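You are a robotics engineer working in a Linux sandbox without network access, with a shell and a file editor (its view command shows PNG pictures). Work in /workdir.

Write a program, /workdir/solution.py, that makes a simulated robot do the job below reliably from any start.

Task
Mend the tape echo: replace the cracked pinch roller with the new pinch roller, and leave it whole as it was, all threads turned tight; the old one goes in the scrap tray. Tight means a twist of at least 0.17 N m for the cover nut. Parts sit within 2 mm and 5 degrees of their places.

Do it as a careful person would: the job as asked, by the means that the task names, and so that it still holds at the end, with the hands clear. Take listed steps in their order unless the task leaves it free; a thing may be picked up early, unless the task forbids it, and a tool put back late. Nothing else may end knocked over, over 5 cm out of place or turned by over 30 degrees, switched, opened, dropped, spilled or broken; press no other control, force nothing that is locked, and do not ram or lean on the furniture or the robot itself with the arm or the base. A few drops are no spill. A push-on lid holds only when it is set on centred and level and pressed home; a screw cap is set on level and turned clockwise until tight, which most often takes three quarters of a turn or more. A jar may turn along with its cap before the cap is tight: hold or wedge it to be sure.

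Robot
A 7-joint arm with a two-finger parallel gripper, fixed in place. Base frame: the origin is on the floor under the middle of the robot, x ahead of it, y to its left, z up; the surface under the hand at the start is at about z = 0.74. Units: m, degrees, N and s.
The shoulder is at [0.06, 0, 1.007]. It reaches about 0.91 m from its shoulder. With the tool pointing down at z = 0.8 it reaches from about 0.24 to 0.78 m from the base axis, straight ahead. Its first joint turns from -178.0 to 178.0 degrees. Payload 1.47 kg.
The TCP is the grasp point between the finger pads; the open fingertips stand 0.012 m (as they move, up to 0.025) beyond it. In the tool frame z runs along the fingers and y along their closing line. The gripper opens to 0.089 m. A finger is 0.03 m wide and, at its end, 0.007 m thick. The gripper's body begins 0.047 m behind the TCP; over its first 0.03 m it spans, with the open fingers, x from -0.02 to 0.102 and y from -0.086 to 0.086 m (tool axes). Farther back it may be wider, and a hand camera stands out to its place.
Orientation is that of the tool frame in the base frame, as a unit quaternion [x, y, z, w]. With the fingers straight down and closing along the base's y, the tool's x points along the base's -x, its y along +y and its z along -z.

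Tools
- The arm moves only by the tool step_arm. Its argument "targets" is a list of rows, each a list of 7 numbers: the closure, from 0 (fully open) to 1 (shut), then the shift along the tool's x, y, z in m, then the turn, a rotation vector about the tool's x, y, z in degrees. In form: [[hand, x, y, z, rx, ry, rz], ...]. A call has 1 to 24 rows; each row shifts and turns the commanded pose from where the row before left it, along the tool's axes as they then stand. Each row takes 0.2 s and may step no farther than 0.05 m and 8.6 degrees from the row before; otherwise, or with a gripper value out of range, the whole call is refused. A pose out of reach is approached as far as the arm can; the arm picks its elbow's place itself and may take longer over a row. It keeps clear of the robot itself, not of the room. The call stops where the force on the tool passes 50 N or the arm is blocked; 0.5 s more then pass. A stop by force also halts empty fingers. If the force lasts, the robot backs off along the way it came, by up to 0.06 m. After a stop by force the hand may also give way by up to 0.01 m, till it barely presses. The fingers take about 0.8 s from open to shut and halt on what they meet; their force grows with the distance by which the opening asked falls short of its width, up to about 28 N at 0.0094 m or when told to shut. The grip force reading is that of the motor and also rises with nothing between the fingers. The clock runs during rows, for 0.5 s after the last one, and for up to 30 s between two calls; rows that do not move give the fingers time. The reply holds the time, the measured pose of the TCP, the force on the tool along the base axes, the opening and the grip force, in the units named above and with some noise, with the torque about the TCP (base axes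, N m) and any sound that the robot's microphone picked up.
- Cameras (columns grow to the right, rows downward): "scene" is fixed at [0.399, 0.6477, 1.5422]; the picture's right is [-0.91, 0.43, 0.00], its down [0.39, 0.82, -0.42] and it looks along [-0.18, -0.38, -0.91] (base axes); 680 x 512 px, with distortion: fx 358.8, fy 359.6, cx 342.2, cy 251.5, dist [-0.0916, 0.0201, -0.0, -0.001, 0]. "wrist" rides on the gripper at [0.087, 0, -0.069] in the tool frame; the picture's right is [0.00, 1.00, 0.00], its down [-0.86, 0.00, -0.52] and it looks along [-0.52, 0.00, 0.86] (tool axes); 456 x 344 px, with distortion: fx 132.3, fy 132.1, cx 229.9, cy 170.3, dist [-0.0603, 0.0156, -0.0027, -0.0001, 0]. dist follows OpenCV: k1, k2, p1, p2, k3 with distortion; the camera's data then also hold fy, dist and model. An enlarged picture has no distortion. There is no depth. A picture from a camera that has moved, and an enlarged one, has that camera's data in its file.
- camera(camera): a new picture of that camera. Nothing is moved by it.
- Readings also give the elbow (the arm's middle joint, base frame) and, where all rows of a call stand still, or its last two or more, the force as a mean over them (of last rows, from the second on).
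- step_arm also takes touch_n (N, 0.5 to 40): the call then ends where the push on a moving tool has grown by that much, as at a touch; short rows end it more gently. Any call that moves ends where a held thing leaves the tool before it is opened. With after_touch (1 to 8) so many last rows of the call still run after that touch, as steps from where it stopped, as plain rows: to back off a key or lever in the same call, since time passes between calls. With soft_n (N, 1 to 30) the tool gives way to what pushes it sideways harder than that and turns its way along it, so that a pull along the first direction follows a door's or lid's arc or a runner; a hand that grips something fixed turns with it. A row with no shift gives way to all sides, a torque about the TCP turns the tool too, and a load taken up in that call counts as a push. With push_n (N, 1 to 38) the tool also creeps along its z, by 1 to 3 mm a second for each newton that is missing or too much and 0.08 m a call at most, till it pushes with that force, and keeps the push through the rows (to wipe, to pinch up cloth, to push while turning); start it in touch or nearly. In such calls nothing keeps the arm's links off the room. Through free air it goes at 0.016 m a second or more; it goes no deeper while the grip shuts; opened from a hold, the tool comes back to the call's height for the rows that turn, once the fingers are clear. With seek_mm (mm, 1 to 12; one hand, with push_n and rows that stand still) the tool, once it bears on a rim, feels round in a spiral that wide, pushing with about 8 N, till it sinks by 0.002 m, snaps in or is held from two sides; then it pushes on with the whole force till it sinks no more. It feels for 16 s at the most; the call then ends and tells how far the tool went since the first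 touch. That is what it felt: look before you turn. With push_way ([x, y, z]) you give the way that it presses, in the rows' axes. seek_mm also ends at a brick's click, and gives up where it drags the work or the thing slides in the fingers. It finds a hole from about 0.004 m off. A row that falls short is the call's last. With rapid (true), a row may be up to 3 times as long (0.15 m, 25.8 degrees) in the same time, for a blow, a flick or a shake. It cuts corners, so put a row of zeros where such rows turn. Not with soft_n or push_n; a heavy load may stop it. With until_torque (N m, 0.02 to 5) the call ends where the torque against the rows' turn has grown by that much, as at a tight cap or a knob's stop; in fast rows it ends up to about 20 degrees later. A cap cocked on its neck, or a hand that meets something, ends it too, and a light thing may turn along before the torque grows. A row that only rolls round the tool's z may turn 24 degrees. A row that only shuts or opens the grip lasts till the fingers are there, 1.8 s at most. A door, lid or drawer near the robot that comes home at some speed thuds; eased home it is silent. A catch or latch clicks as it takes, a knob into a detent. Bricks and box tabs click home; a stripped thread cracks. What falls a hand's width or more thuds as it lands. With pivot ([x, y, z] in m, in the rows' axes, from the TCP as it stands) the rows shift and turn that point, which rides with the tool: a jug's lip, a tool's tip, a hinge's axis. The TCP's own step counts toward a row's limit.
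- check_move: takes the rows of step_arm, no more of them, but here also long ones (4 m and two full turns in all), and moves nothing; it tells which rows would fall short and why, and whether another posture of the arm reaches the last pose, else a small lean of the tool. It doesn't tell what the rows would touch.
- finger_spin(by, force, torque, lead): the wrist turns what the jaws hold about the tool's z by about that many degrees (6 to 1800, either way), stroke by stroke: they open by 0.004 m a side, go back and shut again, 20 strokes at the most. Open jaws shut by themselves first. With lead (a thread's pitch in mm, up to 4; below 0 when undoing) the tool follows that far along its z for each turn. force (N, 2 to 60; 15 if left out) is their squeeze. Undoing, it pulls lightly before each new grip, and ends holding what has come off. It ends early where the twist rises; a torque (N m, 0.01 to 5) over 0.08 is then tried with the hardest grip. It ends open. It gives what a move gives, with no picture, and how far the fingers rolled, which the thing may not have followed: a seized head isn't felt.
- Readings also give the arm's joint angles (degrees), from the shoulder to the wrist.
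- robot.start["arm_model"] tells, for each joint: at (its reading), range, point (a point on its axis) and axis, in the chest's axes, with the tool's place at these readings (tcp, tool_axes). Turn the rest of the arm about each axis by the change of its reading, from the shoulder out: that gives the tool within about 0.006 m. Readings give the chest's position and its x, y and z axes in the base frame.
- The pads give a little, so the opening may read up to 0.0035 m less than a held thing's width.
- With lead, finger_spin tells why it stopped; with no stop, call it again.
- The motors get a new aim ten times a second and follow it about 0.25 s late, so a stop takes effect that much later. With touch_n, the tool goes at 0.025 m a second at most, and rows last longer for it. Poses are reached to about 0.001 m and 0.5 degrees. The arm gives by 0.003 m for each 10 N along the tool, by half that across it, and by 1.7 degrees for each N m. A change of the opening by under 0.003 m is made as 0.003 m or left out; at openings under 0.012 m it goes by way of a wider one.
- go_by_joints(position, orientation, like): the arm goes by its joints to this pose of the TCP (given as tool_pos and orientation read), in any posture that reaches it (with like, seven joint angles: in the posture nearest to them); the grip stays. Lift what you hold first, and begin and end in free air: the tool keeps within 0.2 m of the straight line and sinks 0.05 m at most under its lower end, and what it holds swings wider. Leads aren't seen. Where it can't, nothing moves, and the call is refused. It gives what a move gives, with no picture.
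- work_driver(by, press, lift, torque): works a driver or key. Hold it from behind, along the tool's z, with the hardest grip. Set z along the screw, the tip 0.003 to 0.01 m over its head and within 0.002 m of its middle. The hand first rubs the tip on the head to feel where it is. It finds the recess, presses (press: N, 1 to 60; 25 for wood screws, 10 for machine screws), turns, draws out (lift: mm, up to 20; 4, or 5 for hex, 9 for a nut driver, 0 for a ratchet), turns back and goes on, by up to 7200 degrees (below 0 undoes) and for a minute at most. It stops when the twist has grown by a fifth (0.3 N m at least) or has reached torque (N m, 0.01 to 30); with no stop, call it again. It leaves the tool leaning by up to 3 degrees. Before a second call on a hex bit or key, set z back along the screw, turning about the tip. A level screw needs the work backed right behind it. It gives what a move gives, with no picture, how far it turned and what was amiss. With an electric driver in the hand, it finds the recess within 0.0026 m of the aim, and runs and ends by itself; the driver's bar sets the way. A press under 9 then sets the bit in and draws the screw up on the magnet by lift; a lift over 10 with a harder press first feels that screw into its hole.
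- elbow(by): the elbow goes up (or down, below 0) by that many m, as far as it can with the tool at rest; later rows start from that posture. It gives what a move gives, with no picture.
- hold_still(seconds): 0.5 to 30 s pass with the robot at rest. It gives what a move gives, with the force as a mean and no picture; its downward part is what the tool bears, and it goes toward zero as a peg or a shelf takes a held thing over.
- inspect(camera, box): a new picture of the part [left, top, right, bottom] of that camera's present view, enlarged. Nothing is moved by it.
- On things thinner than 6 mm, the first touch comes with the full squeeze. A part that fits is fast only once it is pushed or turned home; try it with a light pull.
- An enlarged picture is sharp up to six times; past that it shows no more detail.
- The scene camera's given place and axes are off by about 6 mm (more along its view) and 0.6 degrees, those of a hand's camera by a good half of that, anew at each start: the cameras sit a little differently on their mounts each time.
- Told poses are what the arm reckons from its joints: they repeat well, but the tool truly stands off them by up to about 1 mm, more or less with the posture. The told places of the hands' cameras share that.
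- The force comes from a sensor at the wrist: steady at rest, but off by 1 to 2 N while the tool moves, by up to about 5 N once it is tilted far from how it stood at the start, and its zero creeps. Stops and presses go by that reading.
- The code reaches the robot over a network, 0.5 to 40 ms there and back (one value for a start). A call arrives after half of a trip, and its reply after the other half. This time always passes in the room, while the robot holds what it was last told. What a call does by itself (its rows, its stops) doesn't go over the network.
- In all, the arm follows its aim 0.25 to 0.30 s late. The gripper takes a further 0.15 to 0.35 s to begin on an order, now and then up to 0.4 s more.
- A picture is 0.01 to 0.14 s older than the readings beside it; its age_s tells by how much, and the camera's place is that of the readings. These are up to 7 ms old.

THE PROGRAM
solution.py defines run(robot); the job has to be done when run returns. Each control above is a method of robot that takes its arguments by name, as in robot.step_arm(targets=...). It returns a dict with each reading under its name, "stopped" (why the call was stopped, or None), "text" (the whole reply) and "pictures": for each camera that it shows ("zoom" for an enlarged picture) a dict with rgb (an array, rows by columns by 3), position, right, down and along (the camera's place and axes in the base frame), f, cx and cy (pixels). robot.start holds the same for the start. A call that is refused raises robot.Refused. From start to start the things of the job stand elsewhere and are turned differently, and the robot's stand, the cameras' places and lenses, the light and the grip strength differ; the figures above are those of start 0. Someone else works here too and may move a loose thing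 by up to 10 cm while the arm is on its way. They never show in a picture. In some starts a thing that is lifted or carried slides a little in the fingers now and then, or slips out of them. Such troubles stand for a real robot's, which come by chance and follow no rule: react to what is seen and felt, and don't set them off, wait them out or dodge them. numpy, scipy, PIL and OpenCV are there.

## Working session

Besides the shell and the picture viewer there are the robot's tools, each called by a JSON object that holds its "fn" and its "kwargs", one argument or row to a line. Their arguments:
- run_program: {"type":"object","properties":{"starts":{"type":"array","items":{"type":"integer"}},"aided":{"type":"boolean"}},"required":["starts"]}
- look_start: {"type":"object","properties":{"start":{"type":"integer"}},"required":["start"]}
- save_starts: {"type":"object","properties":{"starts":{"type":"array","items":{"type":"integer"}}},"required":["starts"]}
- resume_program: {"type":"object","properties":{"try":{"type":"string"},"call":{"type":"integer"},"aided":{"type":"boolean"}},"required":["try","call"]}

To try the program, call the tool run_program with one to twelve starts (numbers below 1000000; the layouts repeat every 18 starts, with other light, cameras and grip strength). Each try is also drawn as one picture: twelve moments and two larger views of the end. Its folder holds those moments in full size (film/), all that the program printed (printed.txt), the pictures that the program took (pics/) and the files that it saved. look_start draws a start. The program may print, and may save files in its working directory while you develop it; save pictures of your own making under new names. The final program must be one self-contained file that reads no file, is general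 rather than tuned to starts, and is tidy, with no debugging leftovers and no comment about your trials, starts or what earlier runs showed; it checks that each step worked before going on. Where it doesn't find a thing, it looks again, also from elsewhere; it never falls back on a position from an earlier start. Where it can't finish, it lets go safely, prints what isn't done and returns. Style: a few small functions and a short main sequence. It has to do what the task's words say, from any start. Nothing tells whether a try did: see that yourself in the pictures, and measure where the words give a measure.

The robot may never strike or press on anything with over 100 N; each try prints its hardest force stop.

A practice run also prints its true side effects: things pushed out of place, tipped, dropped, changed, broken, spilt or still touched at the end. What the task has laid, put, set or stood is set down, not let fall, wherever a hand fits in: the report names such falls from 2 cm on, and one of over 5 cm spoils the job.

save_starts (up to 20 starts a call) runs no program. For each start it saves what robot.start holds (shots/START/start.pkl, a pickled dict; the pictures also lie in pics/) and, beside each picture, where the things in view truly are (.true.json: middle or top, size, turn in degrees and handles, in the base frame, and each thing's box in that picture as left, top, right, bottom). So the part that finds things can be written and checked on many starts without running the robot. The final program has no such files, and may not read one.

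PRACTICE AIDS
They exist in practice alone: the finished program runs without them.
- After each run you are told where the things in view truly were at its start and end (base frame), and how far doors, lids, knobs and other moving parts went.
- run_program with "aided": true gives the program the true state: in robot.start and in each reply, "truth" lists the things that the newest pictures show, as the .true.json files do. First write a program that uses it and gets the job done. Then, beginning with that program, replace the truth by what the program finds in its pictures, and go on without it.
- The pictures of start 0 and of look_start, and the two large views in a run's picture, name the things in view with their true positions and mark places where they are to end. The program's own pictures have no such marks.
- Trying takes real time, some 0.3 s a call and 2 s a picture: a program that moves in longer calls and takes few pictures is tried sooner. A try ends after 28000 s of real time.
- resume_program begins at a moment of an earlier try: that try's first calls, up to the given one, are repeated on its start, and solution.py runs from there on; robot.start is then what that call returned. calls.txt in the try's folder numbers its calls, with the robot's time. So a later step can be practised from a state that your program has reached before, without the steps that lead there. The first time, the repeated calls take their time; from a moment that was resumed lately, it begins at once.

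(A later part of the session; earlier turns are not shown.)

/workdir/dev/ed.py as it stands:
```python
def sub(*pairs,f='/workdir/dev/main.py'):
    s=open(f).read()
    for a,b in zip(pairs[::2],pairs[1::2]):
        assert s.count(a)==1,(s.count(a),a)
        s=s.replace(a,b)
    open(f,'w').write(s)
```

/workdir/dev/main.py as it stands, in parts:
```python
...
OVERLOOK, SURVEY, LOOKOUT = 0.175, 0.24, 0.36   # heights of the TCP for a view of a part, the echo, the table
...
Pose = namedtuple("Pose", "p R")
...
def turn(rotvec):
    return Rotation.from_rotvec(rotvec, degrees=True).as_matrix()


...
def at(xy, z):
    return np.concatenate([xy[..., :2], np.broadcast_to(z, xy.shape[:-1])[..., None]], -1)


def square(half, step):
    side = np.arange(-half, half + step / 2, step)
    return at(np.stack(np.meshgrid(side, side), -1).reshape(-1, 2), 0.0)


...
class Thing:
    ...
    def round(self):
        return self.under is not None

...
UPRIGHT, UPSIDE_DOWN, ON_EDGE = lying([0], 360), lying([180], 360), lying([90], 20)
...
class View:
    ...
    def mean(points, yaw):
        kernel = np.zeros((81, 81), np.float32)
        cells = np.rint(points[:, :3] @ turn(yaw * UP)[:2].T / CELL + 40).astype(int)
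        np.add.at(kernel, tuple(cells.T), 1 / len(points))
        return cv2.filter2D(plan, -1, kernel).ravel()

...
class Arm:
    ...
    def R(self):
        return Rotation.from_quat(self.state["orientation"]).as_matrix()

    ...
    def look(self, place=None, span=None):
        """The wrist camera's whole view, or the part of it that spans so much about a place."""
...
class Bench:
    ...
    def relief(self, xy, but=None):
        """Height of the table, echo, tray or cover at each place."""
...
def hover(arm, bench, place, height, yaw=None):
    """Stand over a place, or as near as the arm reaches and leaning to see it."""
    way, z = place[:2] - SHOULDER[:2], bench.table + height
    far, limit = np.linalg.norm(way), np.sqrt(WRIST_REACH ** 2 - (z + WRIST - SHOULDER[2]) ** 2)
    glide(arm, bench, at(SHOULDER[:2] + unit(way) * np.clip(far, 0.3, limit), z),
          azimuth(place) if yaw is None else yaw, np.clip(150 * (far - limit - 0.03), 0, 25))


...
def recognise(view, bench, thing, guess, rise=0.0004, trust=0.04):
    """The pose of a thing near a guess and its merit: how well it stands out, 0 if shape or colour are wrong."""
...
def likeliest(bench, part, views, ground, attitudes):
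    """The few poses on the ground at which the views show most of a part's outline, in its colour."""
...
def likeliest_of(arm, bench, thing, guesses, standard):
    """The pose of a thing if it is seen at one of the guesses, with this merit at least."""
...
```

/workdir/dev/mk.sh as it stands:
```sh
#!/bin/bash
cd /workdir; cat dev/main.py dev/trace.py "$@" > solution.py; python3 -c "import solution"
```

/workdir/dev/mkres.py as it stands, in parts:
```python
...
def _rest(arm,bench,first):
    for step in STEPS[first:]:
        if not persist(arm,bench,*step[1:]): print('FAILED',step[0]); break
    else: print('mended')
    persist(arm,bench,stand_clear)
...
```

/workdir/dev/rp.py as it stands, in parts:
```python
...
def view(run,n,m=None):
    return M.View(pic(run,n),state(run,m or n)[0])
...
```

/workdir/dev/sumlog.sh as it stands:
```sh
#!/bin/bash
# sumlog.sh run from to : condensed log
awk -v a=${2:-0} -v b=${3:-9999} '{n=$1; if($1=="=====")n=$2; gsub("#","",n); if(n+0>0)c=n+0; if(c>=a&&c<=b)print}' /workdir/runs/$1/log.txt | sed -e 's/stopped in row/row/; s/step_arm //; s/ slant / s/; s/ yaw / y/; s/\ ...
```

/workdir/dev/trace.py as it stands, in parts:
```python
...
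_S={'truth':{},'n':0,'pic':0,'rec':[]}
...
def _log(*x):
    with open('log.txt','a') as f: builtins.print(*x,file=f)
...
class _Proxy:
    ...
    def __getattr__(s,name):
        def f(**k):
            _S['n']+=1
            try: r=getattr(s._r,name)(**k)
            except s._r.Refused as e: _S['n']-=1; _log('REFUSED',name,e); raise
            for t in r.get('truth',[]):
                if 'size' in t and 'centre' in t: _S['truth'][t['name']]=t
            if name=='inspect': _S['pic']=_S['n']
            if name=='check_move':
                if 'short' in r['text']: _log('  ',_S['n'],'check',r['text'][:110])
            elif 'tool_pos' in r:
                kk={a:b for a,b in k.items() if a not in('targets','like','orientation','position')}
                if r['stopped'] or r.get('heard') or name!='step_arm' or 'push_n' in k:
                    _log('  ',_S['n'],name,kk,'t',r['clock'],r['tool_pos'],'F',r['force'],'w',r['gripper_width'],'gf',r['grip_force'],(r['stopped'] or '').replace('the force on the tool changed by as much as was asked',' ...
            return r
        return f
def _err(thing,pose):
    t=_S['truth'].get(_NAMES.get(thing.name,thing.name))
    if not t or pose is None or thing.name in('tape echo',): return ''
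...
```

```bash
cd /workdir/dev; cat > p1.py <<'EOF'
from ed import sub
sub('CROWDING = ((0, 30),','CROWDING = ((0, 50),',
'''    pose, merit = recognise(arm.look(guess.p, thing.span), bench, thing, guess, trust=0.15)
    if merit and np.linalg.norm(pose.p - guess.p) < within:
        bench.poses[thing] = pose
        return pose
    return None
''','''    view = arm.look(guess.p, thing.span)
    (p, R), merit = recognise(view, bench, thing, guess, trust=0.15)
    if not merit or np.linalg.norm(p - guess.p) > within:
        return None
    rise = p[2] - guess.p[2]
    if abs(rise) < 0.004 and R[:, 2] @ guess.R[:, 2] > 0.999:     # one view tells little of a height
        p = p - rise * (p - view.eye) / (p - view.eye)[2]
    bench.poses[thing] = Pose(p, R)
    return bench.poses[thing]
''',
'''def changes(arm, bench, thing):''','''def nearby(arm, bench, part):
    """The likeliest poses of a part, however it lies, close to where it was last."""
    ground = bench.missing[part] + square(0.05, 0.002)
    ground = at(ground, bench.relief(ground))
    hover(arm, bench, ground.mean(0), OVERLOOK)
    return likeliest(bench, part, [arm.look(ground.mean(0), 0.3)], ground, UPRIGHT + ON_EDGE[:9])


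def changes(arm, bench, thing):''',
'''    if last and thing.round and bench.before:
        under = Pose(at(last[0], bench.relief(last[0]) + thing.height / 2), np.eye(3))
        pose = likeliest_of(arm, bench, thing, changes(arm, bench, thing) + [under], 0.2)
        if pose:
            return pose
''','''    for guesses, standard in ((changes, 0.2), (nearby, 0.3)) if last and thing.round and bench.before else ():
        pose = likeliest_of(arm, bench, thing, guesses(arm, bench, thing), standard)
        if pose:
            return pose
''')
EOF
python3 p1.py && ./mk.sh
```

```text
(no output)
```

{"fn": "run_program", "kwargs": {
  "starts": [0,2,3,5,6,7],
  "aided": true
}}

```text
start 0: the program ran to its end; ended at 816 s after 349 calls; force stops 0; side effects: none; picture: runs/024_start0/film.png
truly, at the start (base frame, m): tape echo middle [0.463, 0.444, 0.8], turned -78.0 degrees; new pinch roller middle [0.248, 0.506, 0.747], turned -134.0 degrees; head cover middle [0.428, 0.437, 0.827], turned -78.0 degrees; cover nut middle [0.428, 0.437, 0.855], turned -78.0 degrees; scrap tray top [0.251, 0.636, 0.744], turned 86.0 degrees; tape echo time knob middle [0.375, 0.425, 0.778], turned to 135.0 degrees (shut 0.0, open 270.0); tape echo repeat knob middle [0.384, 0.384, 0.778], turned to 135.0 degrees (shut 0.0, open 270.0); tape echo mix knob middle [0.393, 0.343, 0.778], turned to 135.0 degrees (shut 0.0, open 270.0); scrap tray middle [0.251, 0.636, 0.753], turned 86.0 degrees
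truly, at the end (base frame, m): tape echo middle [0.465, 0.441, 0.8], turned -77.0 degrees; head cover middle [0.431, 0.434, 0.827], turned -77.0 degrees; cover nut middle [0.431, 0.433, 0.855], turned 50.0 degrees; cracked pinch roller middle [0.252, 0.637, 0.751], turned -75.0 degrees; scrap tray top [0.251, 0.636, 0.744], turned 86.0 degrees; tape echo time knob middle [0.378, 0.421, 0.778], turned to 135.0 degrees (shut 0.0, open 270.0); tape echo repeat knob middle [0.388, 0.38, 0.778], turned to 135.0 degrees (shut 0.0, open 270.0); memory stick pack middle [0.626, 0.251, 0.748], turned 39.0 degrees; scrap tray middle [0.251, 0.636, 0.753], turned 86.0 degrees; badge tin middle [0.555, 0.18, 0.749], turned -33.0 degrees; cased cassette middle [0.727, 0.333, 0.775], turned 45.0 degrees; tape echo leaflet middle [0.687, 0.671, 0.873], turned -30.0 degrees; blue card box left side middle [0.696, 0.2, 0.741], turned to 0.0 degrees (shut 90.0, open 0.0); blue card box left front ear middle [0.624, 0.128, 0.741], turned to -0.0 degrees (shut 90.0, open 0.0); blue card box left back ear middle [0.766, 0.269, 0.741], turned to 0.0 degrees (shut 90.0, open 0.0)
truly, parts that move: tape echo time knob turns from 0 (shut) to 270 (open) degrees: 135 at the start, 135 to 135 on the way, 135 at the end; tape echo repeat knob turns from 0 (shut) to 270 (open) degrees: 135 at the start, 135 to 135 on the way, 135 at the end; tape echo mix knob turns from 0 (shut) to 270 (open) degrees: 135 at the start, 135 to 135 on the way, 135 at the end; blue card box left front ear turns from 90 (shut) to 0 (open) degrees: -0 at the start, -0 to -0 on the way, -0 at the end; blue card box left side turns from 90 (shut) to 0 (open) degrees: 0 at the start, 0 to 0 on the way, 0 at the end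; blue card box left back ear turns from 90 (shut) to 0 (open) degrees: 0 at the start, 0 to 0 on the way, 0 at the end
[284] Setback: the cover nut has slid in the fingers
[324] Setback: the cover nut does not go into its place
[349] The tape echo is mended.

start 2: the program ran to its end; ended at 749 s after 327 calls; force stops 0; side effects: none; picture: runs/024_start2/film.png
truly, at the start (base frame, m): tape echo middle [0.641, -0.106, 0.8], turned -123.0 degrees; new pinch roller middle [0.783, 0.246, 0.747], turned 127.0 degrees; head cover middle [0.611, -0.087, 0.827], turned -123.0 degrees; cover nut middle [0.611, -0.087, 0.855], turned -123.0 degrees; scrap tray top [0.714, 0.141, 0.744], turned -146.0 degrees; tape echo time knob middle [0.566, -0.057, 0.778], turned to 135.0 degrees (shut 0.0, open 270.0); tape echo repeat knob middle [0.543, -0.093, 0.778], turned to 135.0 degrees (shut 0.0, open 270.0); tape echo mix knob middle [0.52, -0.128, 0.778], turned to 135.0 degrees (shut 0.0, open 270.0); scrap tray middle [0.714, 0.141, 0.753], turned -146.0 degrees
truly, at the end (base frame, m): tape echo middle [0.641, -0.106, 0.8], turned -123.0 degrees; head cover middle [0.611, -0.087, 0.827], turned -123.0 degrees; cover nut middle [0.611, -0.087, 0.855], turned 43.0 degrees; cracked pinch roller middle [0.713, 0.141, 0.751], turned -119.0 degrees; scrap tray top [0.715, 0.141, 0.744], turned -146.0 degrees; tape echo time knob middle [0.565, -0.057, 0.778], turned to 135.0 degrees (shut 0.0, open 270.0); tape echo repeat knob middle [0.543, -0.093, 0.778], turned to 135.0 degrees (shut 0.0, open 270.0); tape echo mix knob middle [0.52, -0.128, 0.778], turned to 135.0 degrees (shut 0.0, open 270.0); memory stick pack middle [0.62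, -0.315, 0.748], turned -6.0 degrees; badge tin middle [0.52, -0.315, 0.749], turned -78.0 degrees; scrap tray middle [0.715, 0.141, 0.753], turned -146.0 degrees; cased cassette middle [0.75, -0.328, 0.775], turned 0.0 degrees; tape echo leaflet middle [0.953, 0.033, 0.873], turned -93.0 degrees; blue card box left side middle [0.633, -0.401, 0.741], turned to 0.0 degrees (shut 90.0, open 0.0); blue card box left front ear middle [0.532, -0.401, 0.741], turned to -0.0 degrees (shut 90.0, open 0.0)
truly, parts that move: tape echo time knob turns from 0 (shut) to 270 (open) degrees: 135 at the start, 135 to 135 on the way, 135 at the end; tape echo repeat knob turns from 0 (shut) to 270 (open) degrees: 135 at the start, 135 to 135 on the way, 135 at the end; tape echo mix knob turns from 0 (shut) to 270 (open) degrees: 135 at the start, 135 to 135 on the way, 135 at the end; blue card box left front ear turns from 90 (shut) to 0 (open) degrees: -0 at the start, -0 to -0 on the way, -0 at the end; blue card box left side turns from 90 (shut) to 0 (open) degrees: 0 at the start, 0 to 0 on the way, 0 at the end; blue card box left back ear turns from 90 (shut) to 0 (open) degrees: 0 at the start, 0 to 0 on the way, 0 at the end; blue card box front wall turns from 90 (shut) to 0 (open) degrees: -0 at the start, -0 to -0 on the way, -0 at the end; blue card box wall top turns from 90 (shut) to 0 (open) degrees: -0 at the start, -0 to -0 on the way, -0 at the end
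[327] The tape echo is mended.

start 3: the program ran to its end; ended at 774 s after 337 calls; force stops 0; side effects: none; picture: runs/024_start3/film.png
truly, at the start (base frame, m): tape echo middle [0.575, 0.094, 0.8], turned -44.0 degrees; new pinch roller middle [0.465, 0.337, 0.747], turned 75.0 degrees; head cover middle [0.551, 0.069, 0.827], turned -44.0 degrees; cover nut middle [0.551, 0.069, 0.855], turned -44.0 degrees; scrap tray top [0.651, 0.334, 0.744], turned 14.0 degrees; tape echo repeat knob middle [0.544, 0.0, 0.778], turned to 135.0 degrees (shut 0.0, open 270.0); tape echo mix knob middle [0.574, -0.029, 0.778], turned to 135.0 degrees (shut 0.0, open 270.0); badge tin middle [0.47, -0.165, 0.749], turned -78.0 degrees; tape echo time knob middle [0.513, 0.03, 0.778], turned to 135.0 degrees (shut 0.0, open 270.0); memory stick pack middle [0.57, -0.165, 0.748], turned -6.0 degrees; blue card box left front ear middle [0.482, -0.251, 0.741], turned to -0.0 degrees (shut 90.0, open 0.0); blue card box left side middle [0.583, -0.251, 0.741], turned to 0.0 degrees (shut 90.0, open 0.0); cased cassette middle [0.7, -0.178, 0.775], turned 0.0 degrees
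truly, at the end (base frame, m): tape echo middle [0.575, 0.094, 0.8], turned -44.0 degrees; head cover middle [0.551, 0.068, 0.827], turned -44.0 degrees; cover nut middle [0.55, 0.069, 0.855], turned -83.0 degrees; cracked pinch roller middle [0.653, 0.336, 0.751], turned -14.0 degrees; scrap tray top [0.651, 0.334, 0.744], turned 14.0 degrees; tape echo time knob middle [0.513, 0.03, 0.778], turned to 135.0 degrees (shut 0.0, open 270.0); tape echo repeat knob middle [0.543, 0.001, 0.778], turned to 135.0 degrees (shut 0.0, open 270.0); tape echo mix knob middle [0.574, -0.029, 0.778], turned to 135.0 degrees (shut 0.0, open 270.0); memory stick pack middle [0.57, -0.165, 0.748], turned -6.0 degrees; badge tin middle [0.47, -0.165, 0.749], turned -78.0 degrees; cased cassette middle [0.7, -0.178, 0.775], turned 0.0 degrees; tape echo leaflet middle [0.847, 0.224, 0.873], turned -93.0 degrees; scrap tray middle [0.651, 0.334, 0.753], turned 14.0 degrees; blue card box left side middle [0.583, -0.251, 0.741], turned to 0.0 degrees (shut 90.0, open 0.0); blue card box left front ear middle [0.482, -0.251, 0.741], turned to -0.0 degrees (shut 90.0, open 0.0); blue card box left back ear middle [0.682, -0.251, 0.741], turned to 0.0 degrees (shut 90.0, open 0.0)
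truly, parts that move: tape echo repeat knob turns from 0 (shut) to 270 (open) degrees: 135 at the start, 135 to 135 on the way, 135 at the end; tape echo mix knob turns from 0 (shut) to 270 (open) degrees: 135 at the start, 135 to 135 on the way, 135 at the end; tape echo time knob turns from 0 (shut) to 270 (open) degrees: 135 at the start, 135 to 135 on the way, 135 at the end; blue card box left front ear turns from 90 (shut) to 0 (open) degrees: -0 at the start, -0 to -0 on the way, -0 at the end; blue card box left side turns from 90 (shut) to 0 (open) degrees: 0 at the start, 0 to 0 on the way, 0 at the end; blue card box left back ear turns from 90 (shut) to 0 (open) degrees: 0 at the start, 0 to 0 on the way, 0 at the end; blue card box left lid wing turns from 90 (shut) to 0 (open) degrees: 0 at the start, 0 to 0 on the way, 0 at the end
[184] Setback: the new roller has left the fingers
[337] The tape echo is mended.

start 5: the program ran to its end; ended at 763 s after 303 calls; force stops 0; side effects: none; picture: runs/024_start5/film.png
truly, at the start (base frame, m): tape echo middle [0.492, 0.457, 0.8], turned -39.0 degrees; new pinch roller middle [0.189, 0.599, 0.747], turned -23.0 degrees; head cover middle [0.47, 0.43, 0.827], turned -39.0 degrees; cover nut middle [0.47, 0.43, 0.855], turned -39.0 degrees; scrap tray top [0.349, 0.655, 0.744], turned -1.0 degrees; badge tin middle [0.52, 0.216, 0.749], turned -33.0 degrees; tape echo mix knob middle [0.501, 0.335, 0.778], turned to 135.0 degrees (shut 0.0, open 270.0); blue card box left front ear middle [0.589, 0.163, 0.741], turned to -0.0 degrees (shut 90.0, open 0.0); tape echo repeat knob middle [0.469, 0.361, 0.778], turned to 135.0 degrees (shut 0.0, open 270.0); tape echo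 time knob middle [0.436, 0.387, 0.778], turned to 135.0 degrees (shut 0.0, open 270.0); blue card box inner wall middle [0.638, 0.044, 0.741], turned to 0.0 degrees (shut 90.0, open 0.0); memory stick pack middle [0.59, 0.286, 0.748], turned 39.0 degrees
truly, at the end (base frame, m): tape echo middle [0.492, 0.457, 0.8], turned -39.0 degrees; head cover middle [0.469, 0.43, 0.827], turned -39.0 degrees; cover nut middle [0.47, 0.43, 0.855], turned -48.0 degrees; cracked pinch roller middle [0.349, 0.656, 0.751], turned 0.0 degrees; scrap tray top [0.349, 0.655, 0.744], turned -1.0 degrees; tape echo time knob middle [0.436, 0.387, 0.778], turned to 135.0 degrees (shut 0.0, open 270.0); tape echo repeat knob middle [0.468, 0.361, 0.778], turned to 135.0 degrees (shut 0.0, open 270.0); tape echo mix knob middle [0.501, 0.335, 0.778], turned to 135.0 degrees (shut 0.0, open 270.0); memory stick pack middle [0.59, 0.286, 0.748], turned 39.0 degrees; cased cassette middle [0.692, 0.369, 0.775], turned 45.0 degrees; badge tin middle [0.52, 0.216, 0.749], turned -33.0 degrees; scrap tray middle [0.349, 0.655, 0.753], turned -1.0 degrees; tape echo leaflet middle [0.575, 0.738, 0.873], turned -50.0 degrees; blue card box left side middle [0.661, 0.235, 0.741], turned to 0.0 degrees (shut 90.0, open 0.0); blue card box left back ear middle [0.73, 0.305, 0.741], turned to 0.0 degrees (shut 90.0, open 0.0); blue card box left lid wing middle [0.806, 0.367, 0.741], turned to 0.0 degrees (shut 90.0, open 0.0)
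truly, parts that move: tape echo mix knob turns from 0 (shut) to 270 (open) degrees: 135 at the start, 135 to 135 on the way, 135 at the end; blue card box left front ear turns from 90 (shut) to 0 (open) degrees: -0 at the start, -0 to -0 on the way, -0 at the end; tape echo repeat knob turns from 0 (shut) to 270 (open) degrees: 135 at the start, 135 to 135 on the way, 135 at the end; tape echo time knob turns from 0 (shut) to 270 (open) degrees: 135 at the start, 135 to 135 on the way, 135 at the end; blue card box inner wall turns from 90 (shut) to 0 (open) degrees: 0 at the start, 0 to 0 on the way, 0 at the end; blue card box left side turns from 90 (shut) to 0 (open) degrees: 0 at the start, 0 to 0 on the way, 0 at the end; blue card box left back ear turns from 90 (shut) to 0 (open) degrees: 0 at the start, 0 to 0 on the way, 0 at the end; blue card box front wall turns from 90 (shut) to 0 (open) degrees: -0 at the start, -0 to -0 on the way, -0 at the end
[303] The tape echo is mended.

start 6: the program ran to its end; ended at 729 s after 307 calls; force stops 0; side effects: none; picture: runs/024_start6/film.png
truly, at the start (base frame, m): tape echo middle [0.477, 0.328, 0.8], turned -60.0 degrees; new pinch roller middle [0.3, 0.414, 0.747], turned -93.0 degrees; head cover middle [0.446, 0.31, 0.827], turned -60.0 degrees; cover nut middle [0.446, 0.31, 0.855], turned -60.0 degrees; scrap tray top [0.189, 0.442, 0.744], turned 108.0 degrees; badge tin middle [0.555, 0.11, 0.749], turned -33.0 degrees; tape echo mix knob middle [0.442, 0.21, 0.778], turned to 135.0 degrees (shut 0.0, open 270.0); blue card box left front ear middle [0.624, 0.057, 0.741], turned to -0.0 degrees (shut 90.0, open 0.0); tape echo repeat knob middle [0.421, 0.247,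 0.778], turned to 135.0 degrees (shut 0.0, open 270.0); blue card box inner wall middle [0.674, -0.062, 0.741], turned to 0.0 degrees (shut 90.0, open 0.0); tape echo time knob middle [0.4, 0.283, 0.778], turned to 135.0 degrees (shut 0.0, open 270.0); blue card box wall top middle [0.692, -0.044, 0.741], turned to -0.0 degrees (shut 90.0, open 0.0); memory stick pack middle [0.626, 0.18, 0.748], turned 39.0 degrees; blue card box front wall middle [0.71, -0.025, 0.741], turned to -0.0 degrees (shut 90.0, open 0.0)
truly, at the end (base frame, m): tape echo middle [0.477, 0.328, 0.8], turned -60.0 degrees; head cover middle [0.447, 0.309, 0.827], turned -60.0 degrees; cover nut middle [0.446, 0.31, 0.855], turned 82.0 degrees; cracked pinch roller middle [0.189, 0.444, 0.751], turned -45.0 degrees; scrap tray top [0.189, 0.442, 0.744], turned 108.0 degrees; tape echo time knob middle [0.4, 0.283, 0.778], turned to 135.0 degrees (shut 0.0, open 270.0); tape echo repeat knob middle [0.421, 0.246, 0.778], turned to 135.0 degrees (shut 0.0, open 270.0); tape echo mix knob middle [0.442, 0.21, 0.778], turned to 135.0 degrees (shut 0.0, open 270.0); memory stick pack middle [0.626, 0.18, 0.748], turned 39.0 degrees; badge tin middle [0.555, 0.11, 0.749], turned -33.0 degrees; cased cassette middle [0.727, 0.263, 0.775], turned 45.0 degrees; scrap tray middle [0.189, 0.442, 0.753], turned 108.0 degrees; tape echo leaflet middle [0.526, 0.661, 0.873], turned -34.0 degrees; blue card box left side middle [0.696, 0.129, 0.741], turned to 0.0 degrees (shut 90.0, open 0.0); blue card box left front ear middle [0.624, 0.057, 0.741], turned to -0.0 degrees (shut 90.0, open 0.0); blue card box left back ear middle [0.766, 0.199, 0.741], turned to 0.0 degrees (shut 90.0, open 0.0)
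truly, parts that move: tape echo mix knob turns from 0 (shut) to 270 (open) degrees: 135 at the start, 135 to 135 on the way, 135 at the end; blue card box left front ear turns from 90 (shut) to 0 (open) degrees: -0 at the start, -0 to -0 on the way, -0 at the end; tape echo repeat knob turns from 0 (shut) to 270 (open) degrees: 135 at the start, 135 to 135 on the way, 135 at the end; blue card box inner wall turns from 90 (shut) to 0 (open) degrees: 0 at the start, 0 to 0 on the way, 0 at the end; tape echo time knob turns from 0 (shut) to 270 (open) degrees: 135 at the start, 135 to 135 on the way, 135 at the end; blue card box wall top turns from 90 (shut) to 0 (open) degrees: -0 at the start, -0 to -0 on the way, -0 at the end; blue card box front wall turns from 90 (shut) to 0 (open) degrees: -0 at the start, -0 to -0 on the way, -0 at the end; blue card box left side turns from 90 (shut) to 0 (open) degrees: 0 at the start, 0 to 0 on the way, 0 at the end
[307] The tape echo is mended.

start 7: the program ran to its end; ended at 765 s after 314 calls; force stops 0; side effects: none; picture: runs/024_start7/film.png
truly, at the start (base frame, m): tape echo middle [0.588, -0.016, 0.8], turned -93.0 degrees; new pinch roller middle [0.544, 0.167, 0.747], turned 36.0 degrees; head cover middle [0.552, -0.014, 0.827], turned -93.0 degrees; cover nut middle [0.552, -0.014, 0.855], turned -93.0 degrees; scrap tray top [0.71, 0.205, 0.744], turned -90.0 degrees; tape echo time knob middle [0.498, -0.012, 0.778], turned to 135.0 degrees (shut 0.0, open 270.0); tape echo repeat knob middle [0.497, -0.054, 0.778], turned to 135.0 degrees (shut 0.0, open 270.0); tape echo mix knob middle [0.495, -0.096, 0.778], turned to 135.0 degrees (shut 0.0, open 270.0)
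truly, at the end (base frame, m): tape echo middle [0.588, -0.016, 0.8], turned -93.0 degrees; head cover middle [0.553, -0.015, 0.827], turned -93.0 degrees; cover nut middle [0.552, -0.014, 0.855], turned -110.0 degrees; cracked pinch roller middle [0.71, 0.206, 0.751], turned 75.0 degrees; scrap tray top [0.71, 0.205, 0.744], turned -90.0 degrees; tape echo time knob middle [0.498, -0.012, 0.778], turned to 135.0 degrees (shut 0.0, open 270.0); tape echo repeat knob middle [0.497, -0.054, 0.778], turned to 135.0 degrees (shut 0.0, open 270.0); tape echo mix knob middle [0.495, -0.096, 0.778], turned to 135.0 degrees (shut 0.0, open 270.0); scrap tray middle [0.71, 0.205, 0.753], turned -90.0 degrees; badge tin middle [0.52, -0.315, 0.749], turned -78.0 degrees; memory stick pack middle [0.62, -0.315, 0.748], turned -6.0 degrees; cased cassette middle [0.75, -0.329, 0.775], turned 0.0 degrees; tape echo leaflet middle [0.94, 0.086, 0.873], turned -88.0 degrees; blue card box left front ear middle [0.532, -0.401, 0.741], turned to -0.0 degrees (shut 90.0, open 0.0)
truly, parts that move: tape echo time knob turns from 0 (shut) to 270 (open) degrees: 135 at the start, 135 to 135 on the way, 135 at the end; tape echo repeat knob turns from 0 (shut) to 270 (open) degrees: 135 at the start, 135 to 135 on the way, 135 at the end; tape echo mix knob turns from 0 (shut) to 270 (open) degrees: 135 at the start, 135 to 135 on the way, 135 at the end; blue card box left front ear turns from 90 (shut) to 0 (open) degrees: -0 at the start, -0 to -0 on the way, -0 at the end; blue card box left side turns from 90 (shut) to 0 (open) degrees: 0 at the start, 0 to 0 on the way, 0 at the end; blue card box left back ear turns from 90 (shut) to 0 (open) degrees: 0 at the start, 0 to 0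 on the way, 0 at the end; blue card box left lid wing turns from 90 (shut) to 0 (open) degrees: 0 at the start, 0 to 0 on the way, 0 at the end; blue card box back wall turns from 90 (shut) to 0 (open) degrees: -0 at the start, -0 to -0 on the way, -0 at the end
[314] The tape echo is mended.
```

```bash
cd /workdir; dev/sumlog.sh 024_start0 245 349 170
```

```text
 245 best_stance head cover at [0.4974 0.4507 0.8348] rel -56 lean 0 x 0.000 [7, 3, 0, 0, 0, 0]
 #249 head cover q 0.92 [0.4971 0.4508 0.8359] s0 y101.9 err [0.1 -0.2 0.9] tilt 0 M 0.85 
 #254 head cover q 0.68 [0.4966 0.4505 0.8472] s0 y102.0 err [-0.4 -0.5 0.2] tilt 0 hold [0.2 -0.2 20. ] tilt 0.2 kept 0.65 slid 0.68
 #256 head cover q 0.67 [0.4274 0.4375 0.894 ] s1 y102.1 err [-0.6 -0.5 -0. ] tilt 1 hold [0.3 -0.2 19.9] tilt 0.4 kept 0.66 slid 0.67
 261 {'touch_n': 2.5} t 507.4 [0.429, 0.4366, 0.848] F [0.3, -0.2, -0.3] w 0.0559 gf 27.3 row 15: touch 
 #265 head cover q 0.89 [0.4285 0.437 0.8272] s0 y-77.8 err [-0.5 -0. 0.2] tilt 0 M 0.79 
===== 265 screw_on cover nut t 512.1
 #268 tape echo q 0.64 [0.4282 0.4367 0.7399] s0 y-77.7 
 #270 cover nut q 0.83 [0.489 0.4853 0.825 ] s14 y-29.9 err [-1. 0.3 4. ] tilt 0 M 0.58 
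 272 best_stance cover nut at [0.489 0.4853 0.825 ] rel 29 lean 0 x 0.000 [1, 1, 0, 0, 0, 0]
 #276 cover nut q 0.77 [0.4909 0.4856 0.8225] s0 y34.9 err [0.9 0.6 1.5] tilt 0 M 0.54 
 #281 cover nut q 0.76 [0.4904 0.4864 0.8347] s2 y-163.1 err [0.4 0.4 0.7] tilt 1 hold [-0.3 -0.2 19.8] tilt -2.0 kept 0.61 slid 0.76
 #283 tape echo q 0.66 [0.4282 0.4369 0.7404] s0 y-77.8 
 #284 cover nut q 0.70 [0.4255 0.4373 0.8665] s17 y-166.8 err [-3.5 -0.7 -2.5] tilt 18 hold [-2.2 -0.2 23.1] tilt -16.4 kept 0.37 slid 0.70
## Setback: the cover nut has slid in the fingers
 #286 cover nut q 0.69 [0.4256 0.4363 0.8942] s16 y-168.2 err [-3.4 -0.7 -2.8] tilt 18 hold [-2.1 -0.1 23. ] tilt -16.3 kept 0.63 slid 0.69
 288 best_stance cover nut at [0.292 0.468 0.7468] rel -86 lean -16 x -0.002 [0, 0, 0, 0, 0, 0]
 #290 cover nut q 0.73 [0.2922 0.4683 0.7842] s1 y-168.8 err [3.2 -1.7 -1.8] tilt 2 hold [-2.1 -0.3 23. ] tilt -16.0 kept 0.73 slid 0.73
 292 {'touch_n': 2.5} t 545.7 [0.285, 0.4728, 0.7681] F [1.3, 0.3, -0.3] w 0.0224 gf 28.4 row 11: touch 
 #297 tape echo q 0.64 [0.4282 0.4369 0.7398] s0 y-77.7 
 #300 cover nut q 0.74 [0.2886 0.4707 0.7469] s0 y69.4 err [-0.4 -0.3 -0.1] tilt 0 M 0.42 
 302 best_stance cover nut at [0.2885 0.4706 0.7468] rel -96 lean 0 x 0.000 [0, 0, 0, 0, 0, 0]
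 #306 cover nut q 0.70 [0.2883 0.47 0.7469] s0 y157.9 err [-0.7 -1. -0.1] tilt 0 M 0.48 
 #311 cover nut q 0.70 [0.2887 0.4695 0.7587] s0 y-20.1 err [-0.3 -0.5 -0.3] tilt 0 hold [-0.1 -0.2 20.4] tilt -0.0 kept 0.66 slid 0.70
 #313 tape echo q 0.60 [0.4281 0.437 0.7402] s0 y-77.8 
 #314 cover nut q 0.76 [0.4202 0.4425 0.8668] s1 y-13.2 err [-0.8 -0.5 -0.2] tilt 1 hold [-0.3 -0.2 20.5] tilt -0.1 kept 0.74 slid 0.76
 322 {'touch_n': 2.5} t 589.9 [0.4289, 0.4366, 0.8889] F [0.4, 0.5, 0.4] w 0.0224 gf 28.1 row 12: touch 
 323 {'push_n': 6, 'seek_mm': 3} t 601.7 [0.4209, 0.44, 0.8845] F [-0.2, -0.9, 0.2] w 0.0224 gf 27.7 row 4: it sank and bears again, or is held from t 
 324 {'touch_n': 2.5} t 602.7 [0.4213, 0.4402, 0.8847] F [0.4, 0.1, -0.5] w 0.0224 gf 28.2 row 2: touch 
## Setback: the cover nut does not go into its place
 #326 cover nut q 0.71 [0.4195 0.4407 0.8941] s1 y-1.9 err [-0.5 -0.3 0.1] tilt 5 hold [-1.7 -0.2 20.4] tilt 1.5 kept 0.63 slid 0.71
 #328 tape echo q 0.63 [0.4311 0.4334 0.7404] s0 y-76.7 
 #329 cover nut q 0.77 [0.4268 0.4365 0.8682] s3 y12.5 err [-0.2 0.5 0.2] tilt 5 hold [-1.9 -0.1 20.4] tilt 2.7 kept 0.76 slid 0.77
 337 {'touch_n': 2.5} t 619.0 [0.4314, 0.4331, 0.8811] F [0.8, 0.2, -0.2] w 0.0224 gf 27.8 row 15: touch 
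 338 finger_spin {'by': 1080, 'lead': 1.0, 'torque': 0.28} t 681.2 [0.4306, 0.4336, 0.8755] F [0.8, 0.5, -0.6] w 0.0343 gf 0.1 1020.0 [54.0, 23.4, -4.7, 102.1, 0.5, 53.2,
 339 finger_spin {'by': 1080, 'lead': 1.0, 'torque': 0.28} t 743.9 [0.4305, 0.4329, 0.8733] F [0.8, 0.1, -0.4] w 0.0343 gf 0.0 900.0 [54.5, 23.5, -5.1, 102.3, 0.6, 53.0, 
 340 finger_spin {'by': 1080, 'lead': 1.0, 'torque': 0.28} t 790.9 [0.43, 0.433, 0.8733] F [0.4, 0.3, -1.0] w 0.0343 gf 0.0 the twist at the wrist rose to the torque aske
 341 finger_spin {'by': 1080, 'lead': 1.0, 'torque': 0.28} t 802.7 [0.4304, 0.4331, 0.8732] F [0.1, 0.5, -1.1] w 0.0343 gf 0.0 the twist at the wrist rose to the torque a
 346 {'touch_n': 2.5} t 810.9 [0.4316, 0.4335, 0.8859] F [0.2, -0.3, -0.7] w 0.0 gf 21.3 row 12: touch 
 346 touch_top 0.8616 vs 0.8648
===== 347 stand_clear t 812.9
## The tape echo is mended.
```

```bash
cd /workdir; sed -n '280,285p;309,325p' runs/024_start0/calls.txt | cut -c1-220; cd dev; python3 rp.py 024_start0 3 456 281 283 284 313 314 326
```

```text
280 530.4 s step_arm
281 530.4 s inspect
282 532.8 s step_arm
283 532.9 s inspect
284 533.4 s inspect
285 535.8 s step_arm
309 570.0 s step_arm
310 571.9 s step_arm
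311 571.9 s inspect
312 577.4 s step_arm
313 577.4 s inspect
314 578.0 s inspect
315 579.3 s step_arm
316 580.5 s step_arm
317 581.8 s step_arm
318 583.5 s step_arm
319 584.7 s step_arm
320 585.8 s step_arm
321 587.0 s step_arm
322 589.9 s step_arm
323 601.7 s step_arm
324 602.7 s step_arm
325 604.9 s step_arm
```

View /workdir/dev/a.png

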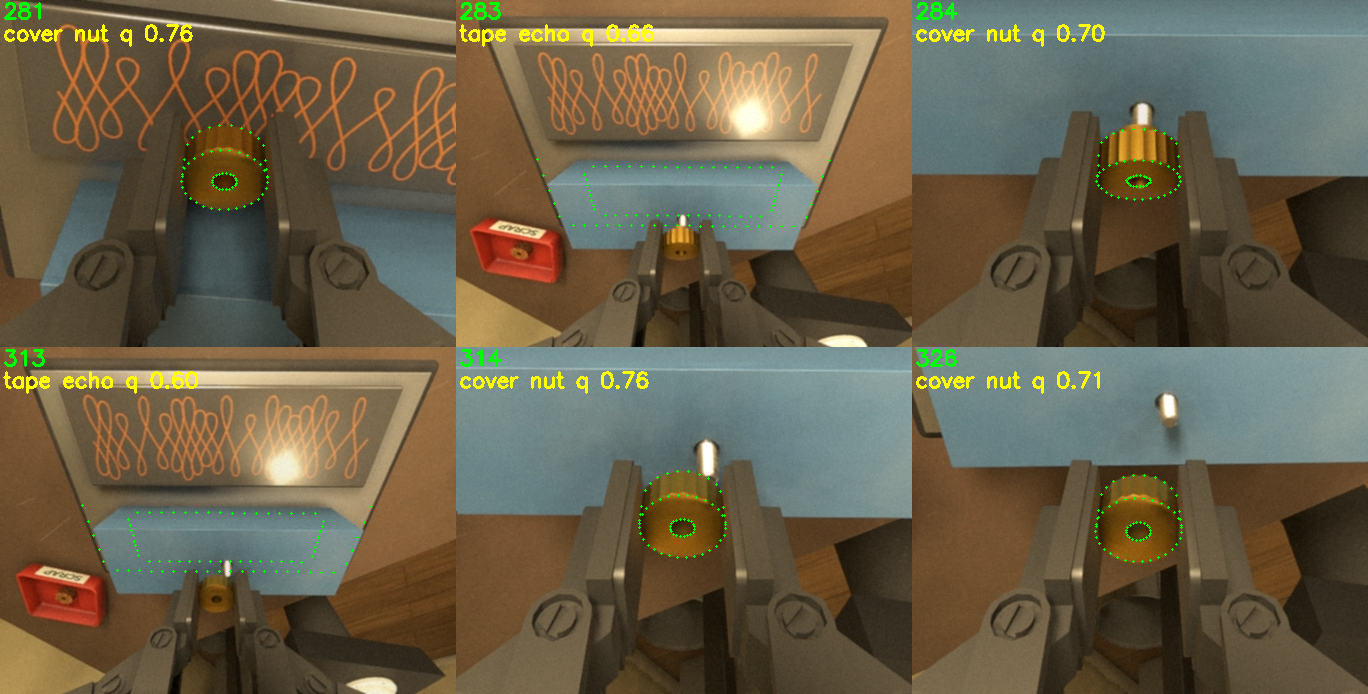

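```bash
cd /workdir/dev; python3 - <<'EOF'
from ed import sub
sub("""            elif 'tool_pos' in r:
""","""            elif 'tool_pos' in r:
                if name=='step_arm' and 'last' in _S and not r['stopped'] and 'push_n' not in k:
                    p=np.array(_S['last']['tool_pos']); R=Rotation.from_quat(_S['last']['orientation']).as_matrix()
                    for row in k['targets']: p=p+R@row[1:4]; R=R@turn(row[4:])
                    e=(np.array(r['tool_pos'])-p)*1000
                    if np.linalg.norm(e)>_S.get('verb',2): _log('  ',_S['n'],'track',e.round(1),'F',r['force'],r['tool_pos'],len(k['targets']))
                _S['last']=r
""",f='/workdir/dev/trace.py')
EOF
cat > x2.py <<'EOF'
def experiment(arm,bench):
    _S['verb']=0
    _rest(arm,bench,11)
EOF
python3 mkres.py 024_start0 265 x2.py
```

```text
(no output)
```

{"fn": "resume_program", "kwargs": {
  "try": "024_start0",
  "call": 265,
  "aided": true
}}

```text
start 0: the program ran to its end; ended at 781 s after 71 calls; force stops 0; side effects: none; picture: runs/025_start0/film.png
truly, at the start (base frame, m): tape echo middle [0.463, 0.444, 0.8], turned -78.0 degrees; new pinch roller middle [0.248, 0.506, 0.747], turned -134.0 degrees; head cover middle [0.428, 0.437, 0.827], turned -78.0 degrees; cover nut middle [0.428, 0.437, 0.855], turned -78.0 degrees; scrap tray top [0.251, 0.636, 0.744], turned 86.0 degrees; tape echo time knob middle [0.375, 0.425, 0.778], turned to 135.0 degrees (shut 0.0, open 270.0); tape echo repeat knob middle [0.384, 0.384, 0.778], turned to 135.0 degrees (shut 0.0, open 270.0); tape echo mix knob middle [0.393, 0.343, 0.778], turned to 135.0 degrees (shut 0.0, open 270.0); scrap tray middle [0.251, 0.636, 0.753], turned 86.0 degrees
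truly, at the end (base frame, m): tape echo middle [0.463, 0.444, 0.8], turned -78.0 degrees; head cover middle [0.429, 0.437, 0.827], turned -78.0 degrees; cover nut middle [0.428, 0.437, 0.855], turned 99.0 degrees; cracked pinch roller middle [0.252, 0.637, 0.751], turned -75.0 degrees; scrap tray top [0.251, 0.636, 0.744], turned 86.0 degrees; tape echo repeat knob middle [0.384, 0.384, 0.778], turned to 135.0 degrees (shut 0.0, open 270.0); scrap tray middle [0.251, 0.636, 0.753], turned 86.0 degrees; memory stick pack middle [0.626, 0.251, 0.748], turned 39.0 degrees; badge tin middle [0.555, 0.18, 0.749], turned -33.0 degrees; cased cassette middle [0.727, 0.333, 0.775], turned 45.0 degrees; tape echo leaflet middle [0.687, 0.671, 0.873], turned -30.0 degrees; blue card box left side middle [0.696, 0.2, 0.741], turned to 0.0 degrees (shut 90.0, open 0.0); blue card box left front ear middle [0.624, 0.128, 0.741], turned to -0.0 degrees (shut 90.0, open 0.0); blue card box left back ear middle [0.766, 0.269, 0.741], turned to 0.0 degrees (shut 90.0, open 0.0)
truly, parts that move: tape echo time knob turns from 0 (shut) to 270 (open) degrees: 135 at the start, 135 to 135 on the way, 135 at the end; tape echo repeat knob turns from 0 (shut) to 270 (open) degrees: 135 at the start, 135 to 135 on the way, 135 at the end; tape echo mix knob turns from 0 (shut) to 270 (open) degrees: 135 at the start, 135 to 135 on the way, 135 at the end; blue card box left front ear turns from 90 (shut) to 0 (open) degrees: -0 at the start, -0 to -0 on the way, -0 at the end; blue card box left side turns from 90 (shut) to 0 (open) degrees: 0 at the start, 0 to 0 on the way, 0 at the end; blue card box left back ear turns from 90 (shut) to 0 (open) degrees: 0 at the start, 0 to 0 on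 the way, 0 at the end; blue card box left lid wing turns from 90 (shut) to 0 (open) degrees: 0 at the start, 0 to 0 on the way, 0 at the end
[286] Setback: the cover nut has slid in the fingers
[334] mended
```

```bash
cd /workdir; dev/sumlog.sh 025_start0 270 330 130 | grep -v '^ #'; cat runs/025_start0/pics/*zoom.json | head -c 600
```

```text
 274 best_stance cover nut at [0.4892 0.4855 0.8249] rel 29 lean 0 x 0.000 [1, 1, 0, 0, 0, 0]
 275 track [0. -0.1 -0.1] F [0.6, 0.1, -0.5] [0.4385, 0.4383, 0.9798] 1
 276 track [0.3 0.2 0.5] F [0.5, 0.3, -0.7] [0.4895, 0.4857, 0.8854] 7
 277 track [0.4 -0.1 -0.5] F [0.8, 0.0, -0.2] [0.4896, 0.4854, 0.8844] 1
 279 track [-0.8 -0.6 -0.1] F [0.9, 0.3, -0.2] [0.4901, 0.4846, 0.8564] 5
 280 track [0.9 0.5 -0.5] F [1.0, 0.1, -0.3] [0.4918, 0.4857, 0.842] 5
 281 track [-0.9 0.3 0.4] F [0.8, 0.3, -0.5] [0.4909, 0.486, 0.8424] 1
 282 track [0. -0.1 0.4] F [0.7, 0.2, -0.9] [0.4909, 0.4859, 0.8548] 7
 284 track [4.2 0.1 3.5] F [5.5, 2.7, 0.6] [0.4326, 0.4369, 0.8901] 8
## Setback: the cover nut has slid in the fingers
 287 track [-4.4 -0.1 -3.4] F [0.7, 0.3, -0.5] [0.4282, 0.4368, 0.9167] 8
 290 best_stance cover nut at [0.292 0.468 0.7468] rel -86 lean -19 x -0.001 [0, 0, 0, 0, 0, 0]
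 291 track [0.9 0.8 -0.7] F [1.1, 0.8, -0.8] [0.2853, 0.4734, 0.8062] 20
 293 track [0.1 -0.9 -0.3] F [1.3, 0.5, -0.4] [0.2846, 0.4718, 0.7866] 4
 294 {'touch_n': 2.5} t 546.0 [0.2849, 0.4718, 0.7686] F [1.6, 0.3, 0.2] w 0.0224 gf 28.5 row 11: touch 
 296 track [0.3 0.1 -0.2] F [1.1, 0.7, -0.4] [0.2852, 0.4719, 0.7984] 6
 297 track [-0.1 0. 0.1] F [0.7, 0.3, 0.2] [0.2851, 0.4719, 0.7985] 1
 298 track [-0.4 0.6 0.2] F [1.0, 0.4, -0.6] [0.4378, 0.4396, 0.98] 21
 301 track [0.3 -0.7 -0.1] F [0.6, 0.4, -0.4] [0.2927, 0.4664, 0.9147] 9
 304 best_stance cover nut at [0.2899 0.4696 0.7468] rel -96 lean 0 x 0.000 [0, 0, 0, 0, 0, 0]
 305 track [0.1 0. -0.1] F [0.8, 0.3, -0.4] [0.2928, 0.4664, 0.9146] 1
 306 track [-0.4 -0.3 -0.1] F [0.4, 0.4, -0.6] [0.2895, 0.4693, 0.8067] 15
 307 track [-0.3 -0.2 -0.1] F [0.6, 0.4, -0.8] [0.2896, 0.4694, 0.8067] 1
 309 track [0.3 0.8 -0.7] F [0.1, 0.4, -0.2] [0.29, 0.4699, 0.7801] 5
 310 track [0.3 0.1 1. ] F [0.4, 0.3, -0.4] [0.29, 0.4692, 0.7678] 5
 311 track [0. 0. 0.1] F [0.8, 0.3, -0.4] [0.29, 0.4692, 0.7679] 1
 312 track [-0.1 -0.3 -0.5] F [0.6, 0.4, -1.2] [0.2899, 0.4689, 0.7794] 7
 314 track [-0.3 -0.2 -0. ] F [0.8, 0.8, -0.9] [0.4278, 0.4367, 0.8879] 23
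 317 track [-0.2 0.5 0.3] F [0.6, 0.1, -0.6] [0.4281, 0.4373, 0.8882] 3
 318 track [-0.3 0.3 0.4] F [0.5, -0.2, -0.3] [0.428, 0.4371, 0.8883] 3
 319 track [0.2 0.1 0.1] F [-0.2, -1.1, 1.3] [0.4285, 0.4369, 0.888] 3
 320 track [0.3 -0.2 -0.7] F [0.5, 0.2, -1.3] [0.4286, 0.4366, 0.9071] 4
 321 track [0.3 -0.1 0.3] F [0.2, 0.1, -1.1] [0.4286, 0.4367, 0.9071] 3
 322 {'touch_n': 2.5} t 587.5 [0.4282, 0.437, 0.8879] F [0.1, -0.1, -0.5] w 0.0232 gf 28.0 row 12: touch 
 323 {'push_n': 6, 'seek_mm': 3} t 589.9 [0.4282, 0.4368, 0.8814] F [0.8, 0.4, -0.6] w 0.0224 gf 27.7 row 4: it sank and bears aga
 324 {'touch_n': 2.5} t 591.0 [0.4282, 0.4368, 0.8814] F [0.6, 0.5, 0.1] w 0.0224 gf 27.9 row 2: touch 
 325 finger_spin {'by': 1080, 'lead': 1.0, 'torque': 0.28} t 651.4 [0.4281, 0.4368, 0.8782] F [1.1, -0.5, -0.5] w 0.0343 gf 0.2 10
 326 finger_spin {'by': 1080, 'lead': 1.0, 'torque': 0.28} t 711.6 [0.4284, 0.4371, 0.8758] F [0.7, 0.3, -0.6] w 0.0343 gf 0.1 900
 327 finger_spin {'by': 1080, 'lead': 1.0, 'torque': 0.28} t 755.7 [0.4278, 0.4366, 0.8731] F [0.1, 0.2, -0.7] w 0.034 gf 0.1 the 
 328 finger_spin {'by': 1080, 'lead': 1.0, 'torque': 0.28} t 767.5 [0.4278, 0.4367, 0.8731] F [0.4, 0.2, -0.4] w 0.034 gf 0.2 the 
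 329 track [0.1 0. 0. ] F [0.6, 0.2, -0.3] [0.4279, 0.4367, 0.8731] 1
 330 track [-0.1 -0.1 0. ] F [0.7, 0.2, -1.0] [0.4278, 0.4366, 0.9041] 6
{"position": [0.4085, 0.5224, 0.9842], "right": [0.9777, 0.21, 0.001], "down": [0.1791, -0.8359, 0.5188], "along": [0.1098, -0.5071, -0.8549], "f": 267.6, "cx": 229.8, "cy": 182.2, "age_s": 0.05}{"position": [0.5224, 0.4581, 1.049], "right": [0.2117, -0.9774, 0.0028], "down": [-0.8349, -0.1793, 0.5204], "along": [-0.5081, -0.1125, -0.8539], "f": 301.1, "cx": 228.8, "cy": 245.6, "age_s": 0.027}{"position": [0.5224, 0.4581, 1.0488], "right": [0.212, -0.9773, 0.0029], "down": [-0.8347, -0.1795, 0.5206], "along": [-0.5083, -0.1128, -0.8538], "f": 125.3, "cx": 229.3, "cy": 169.5, "age_s": 0.043}{"p
```

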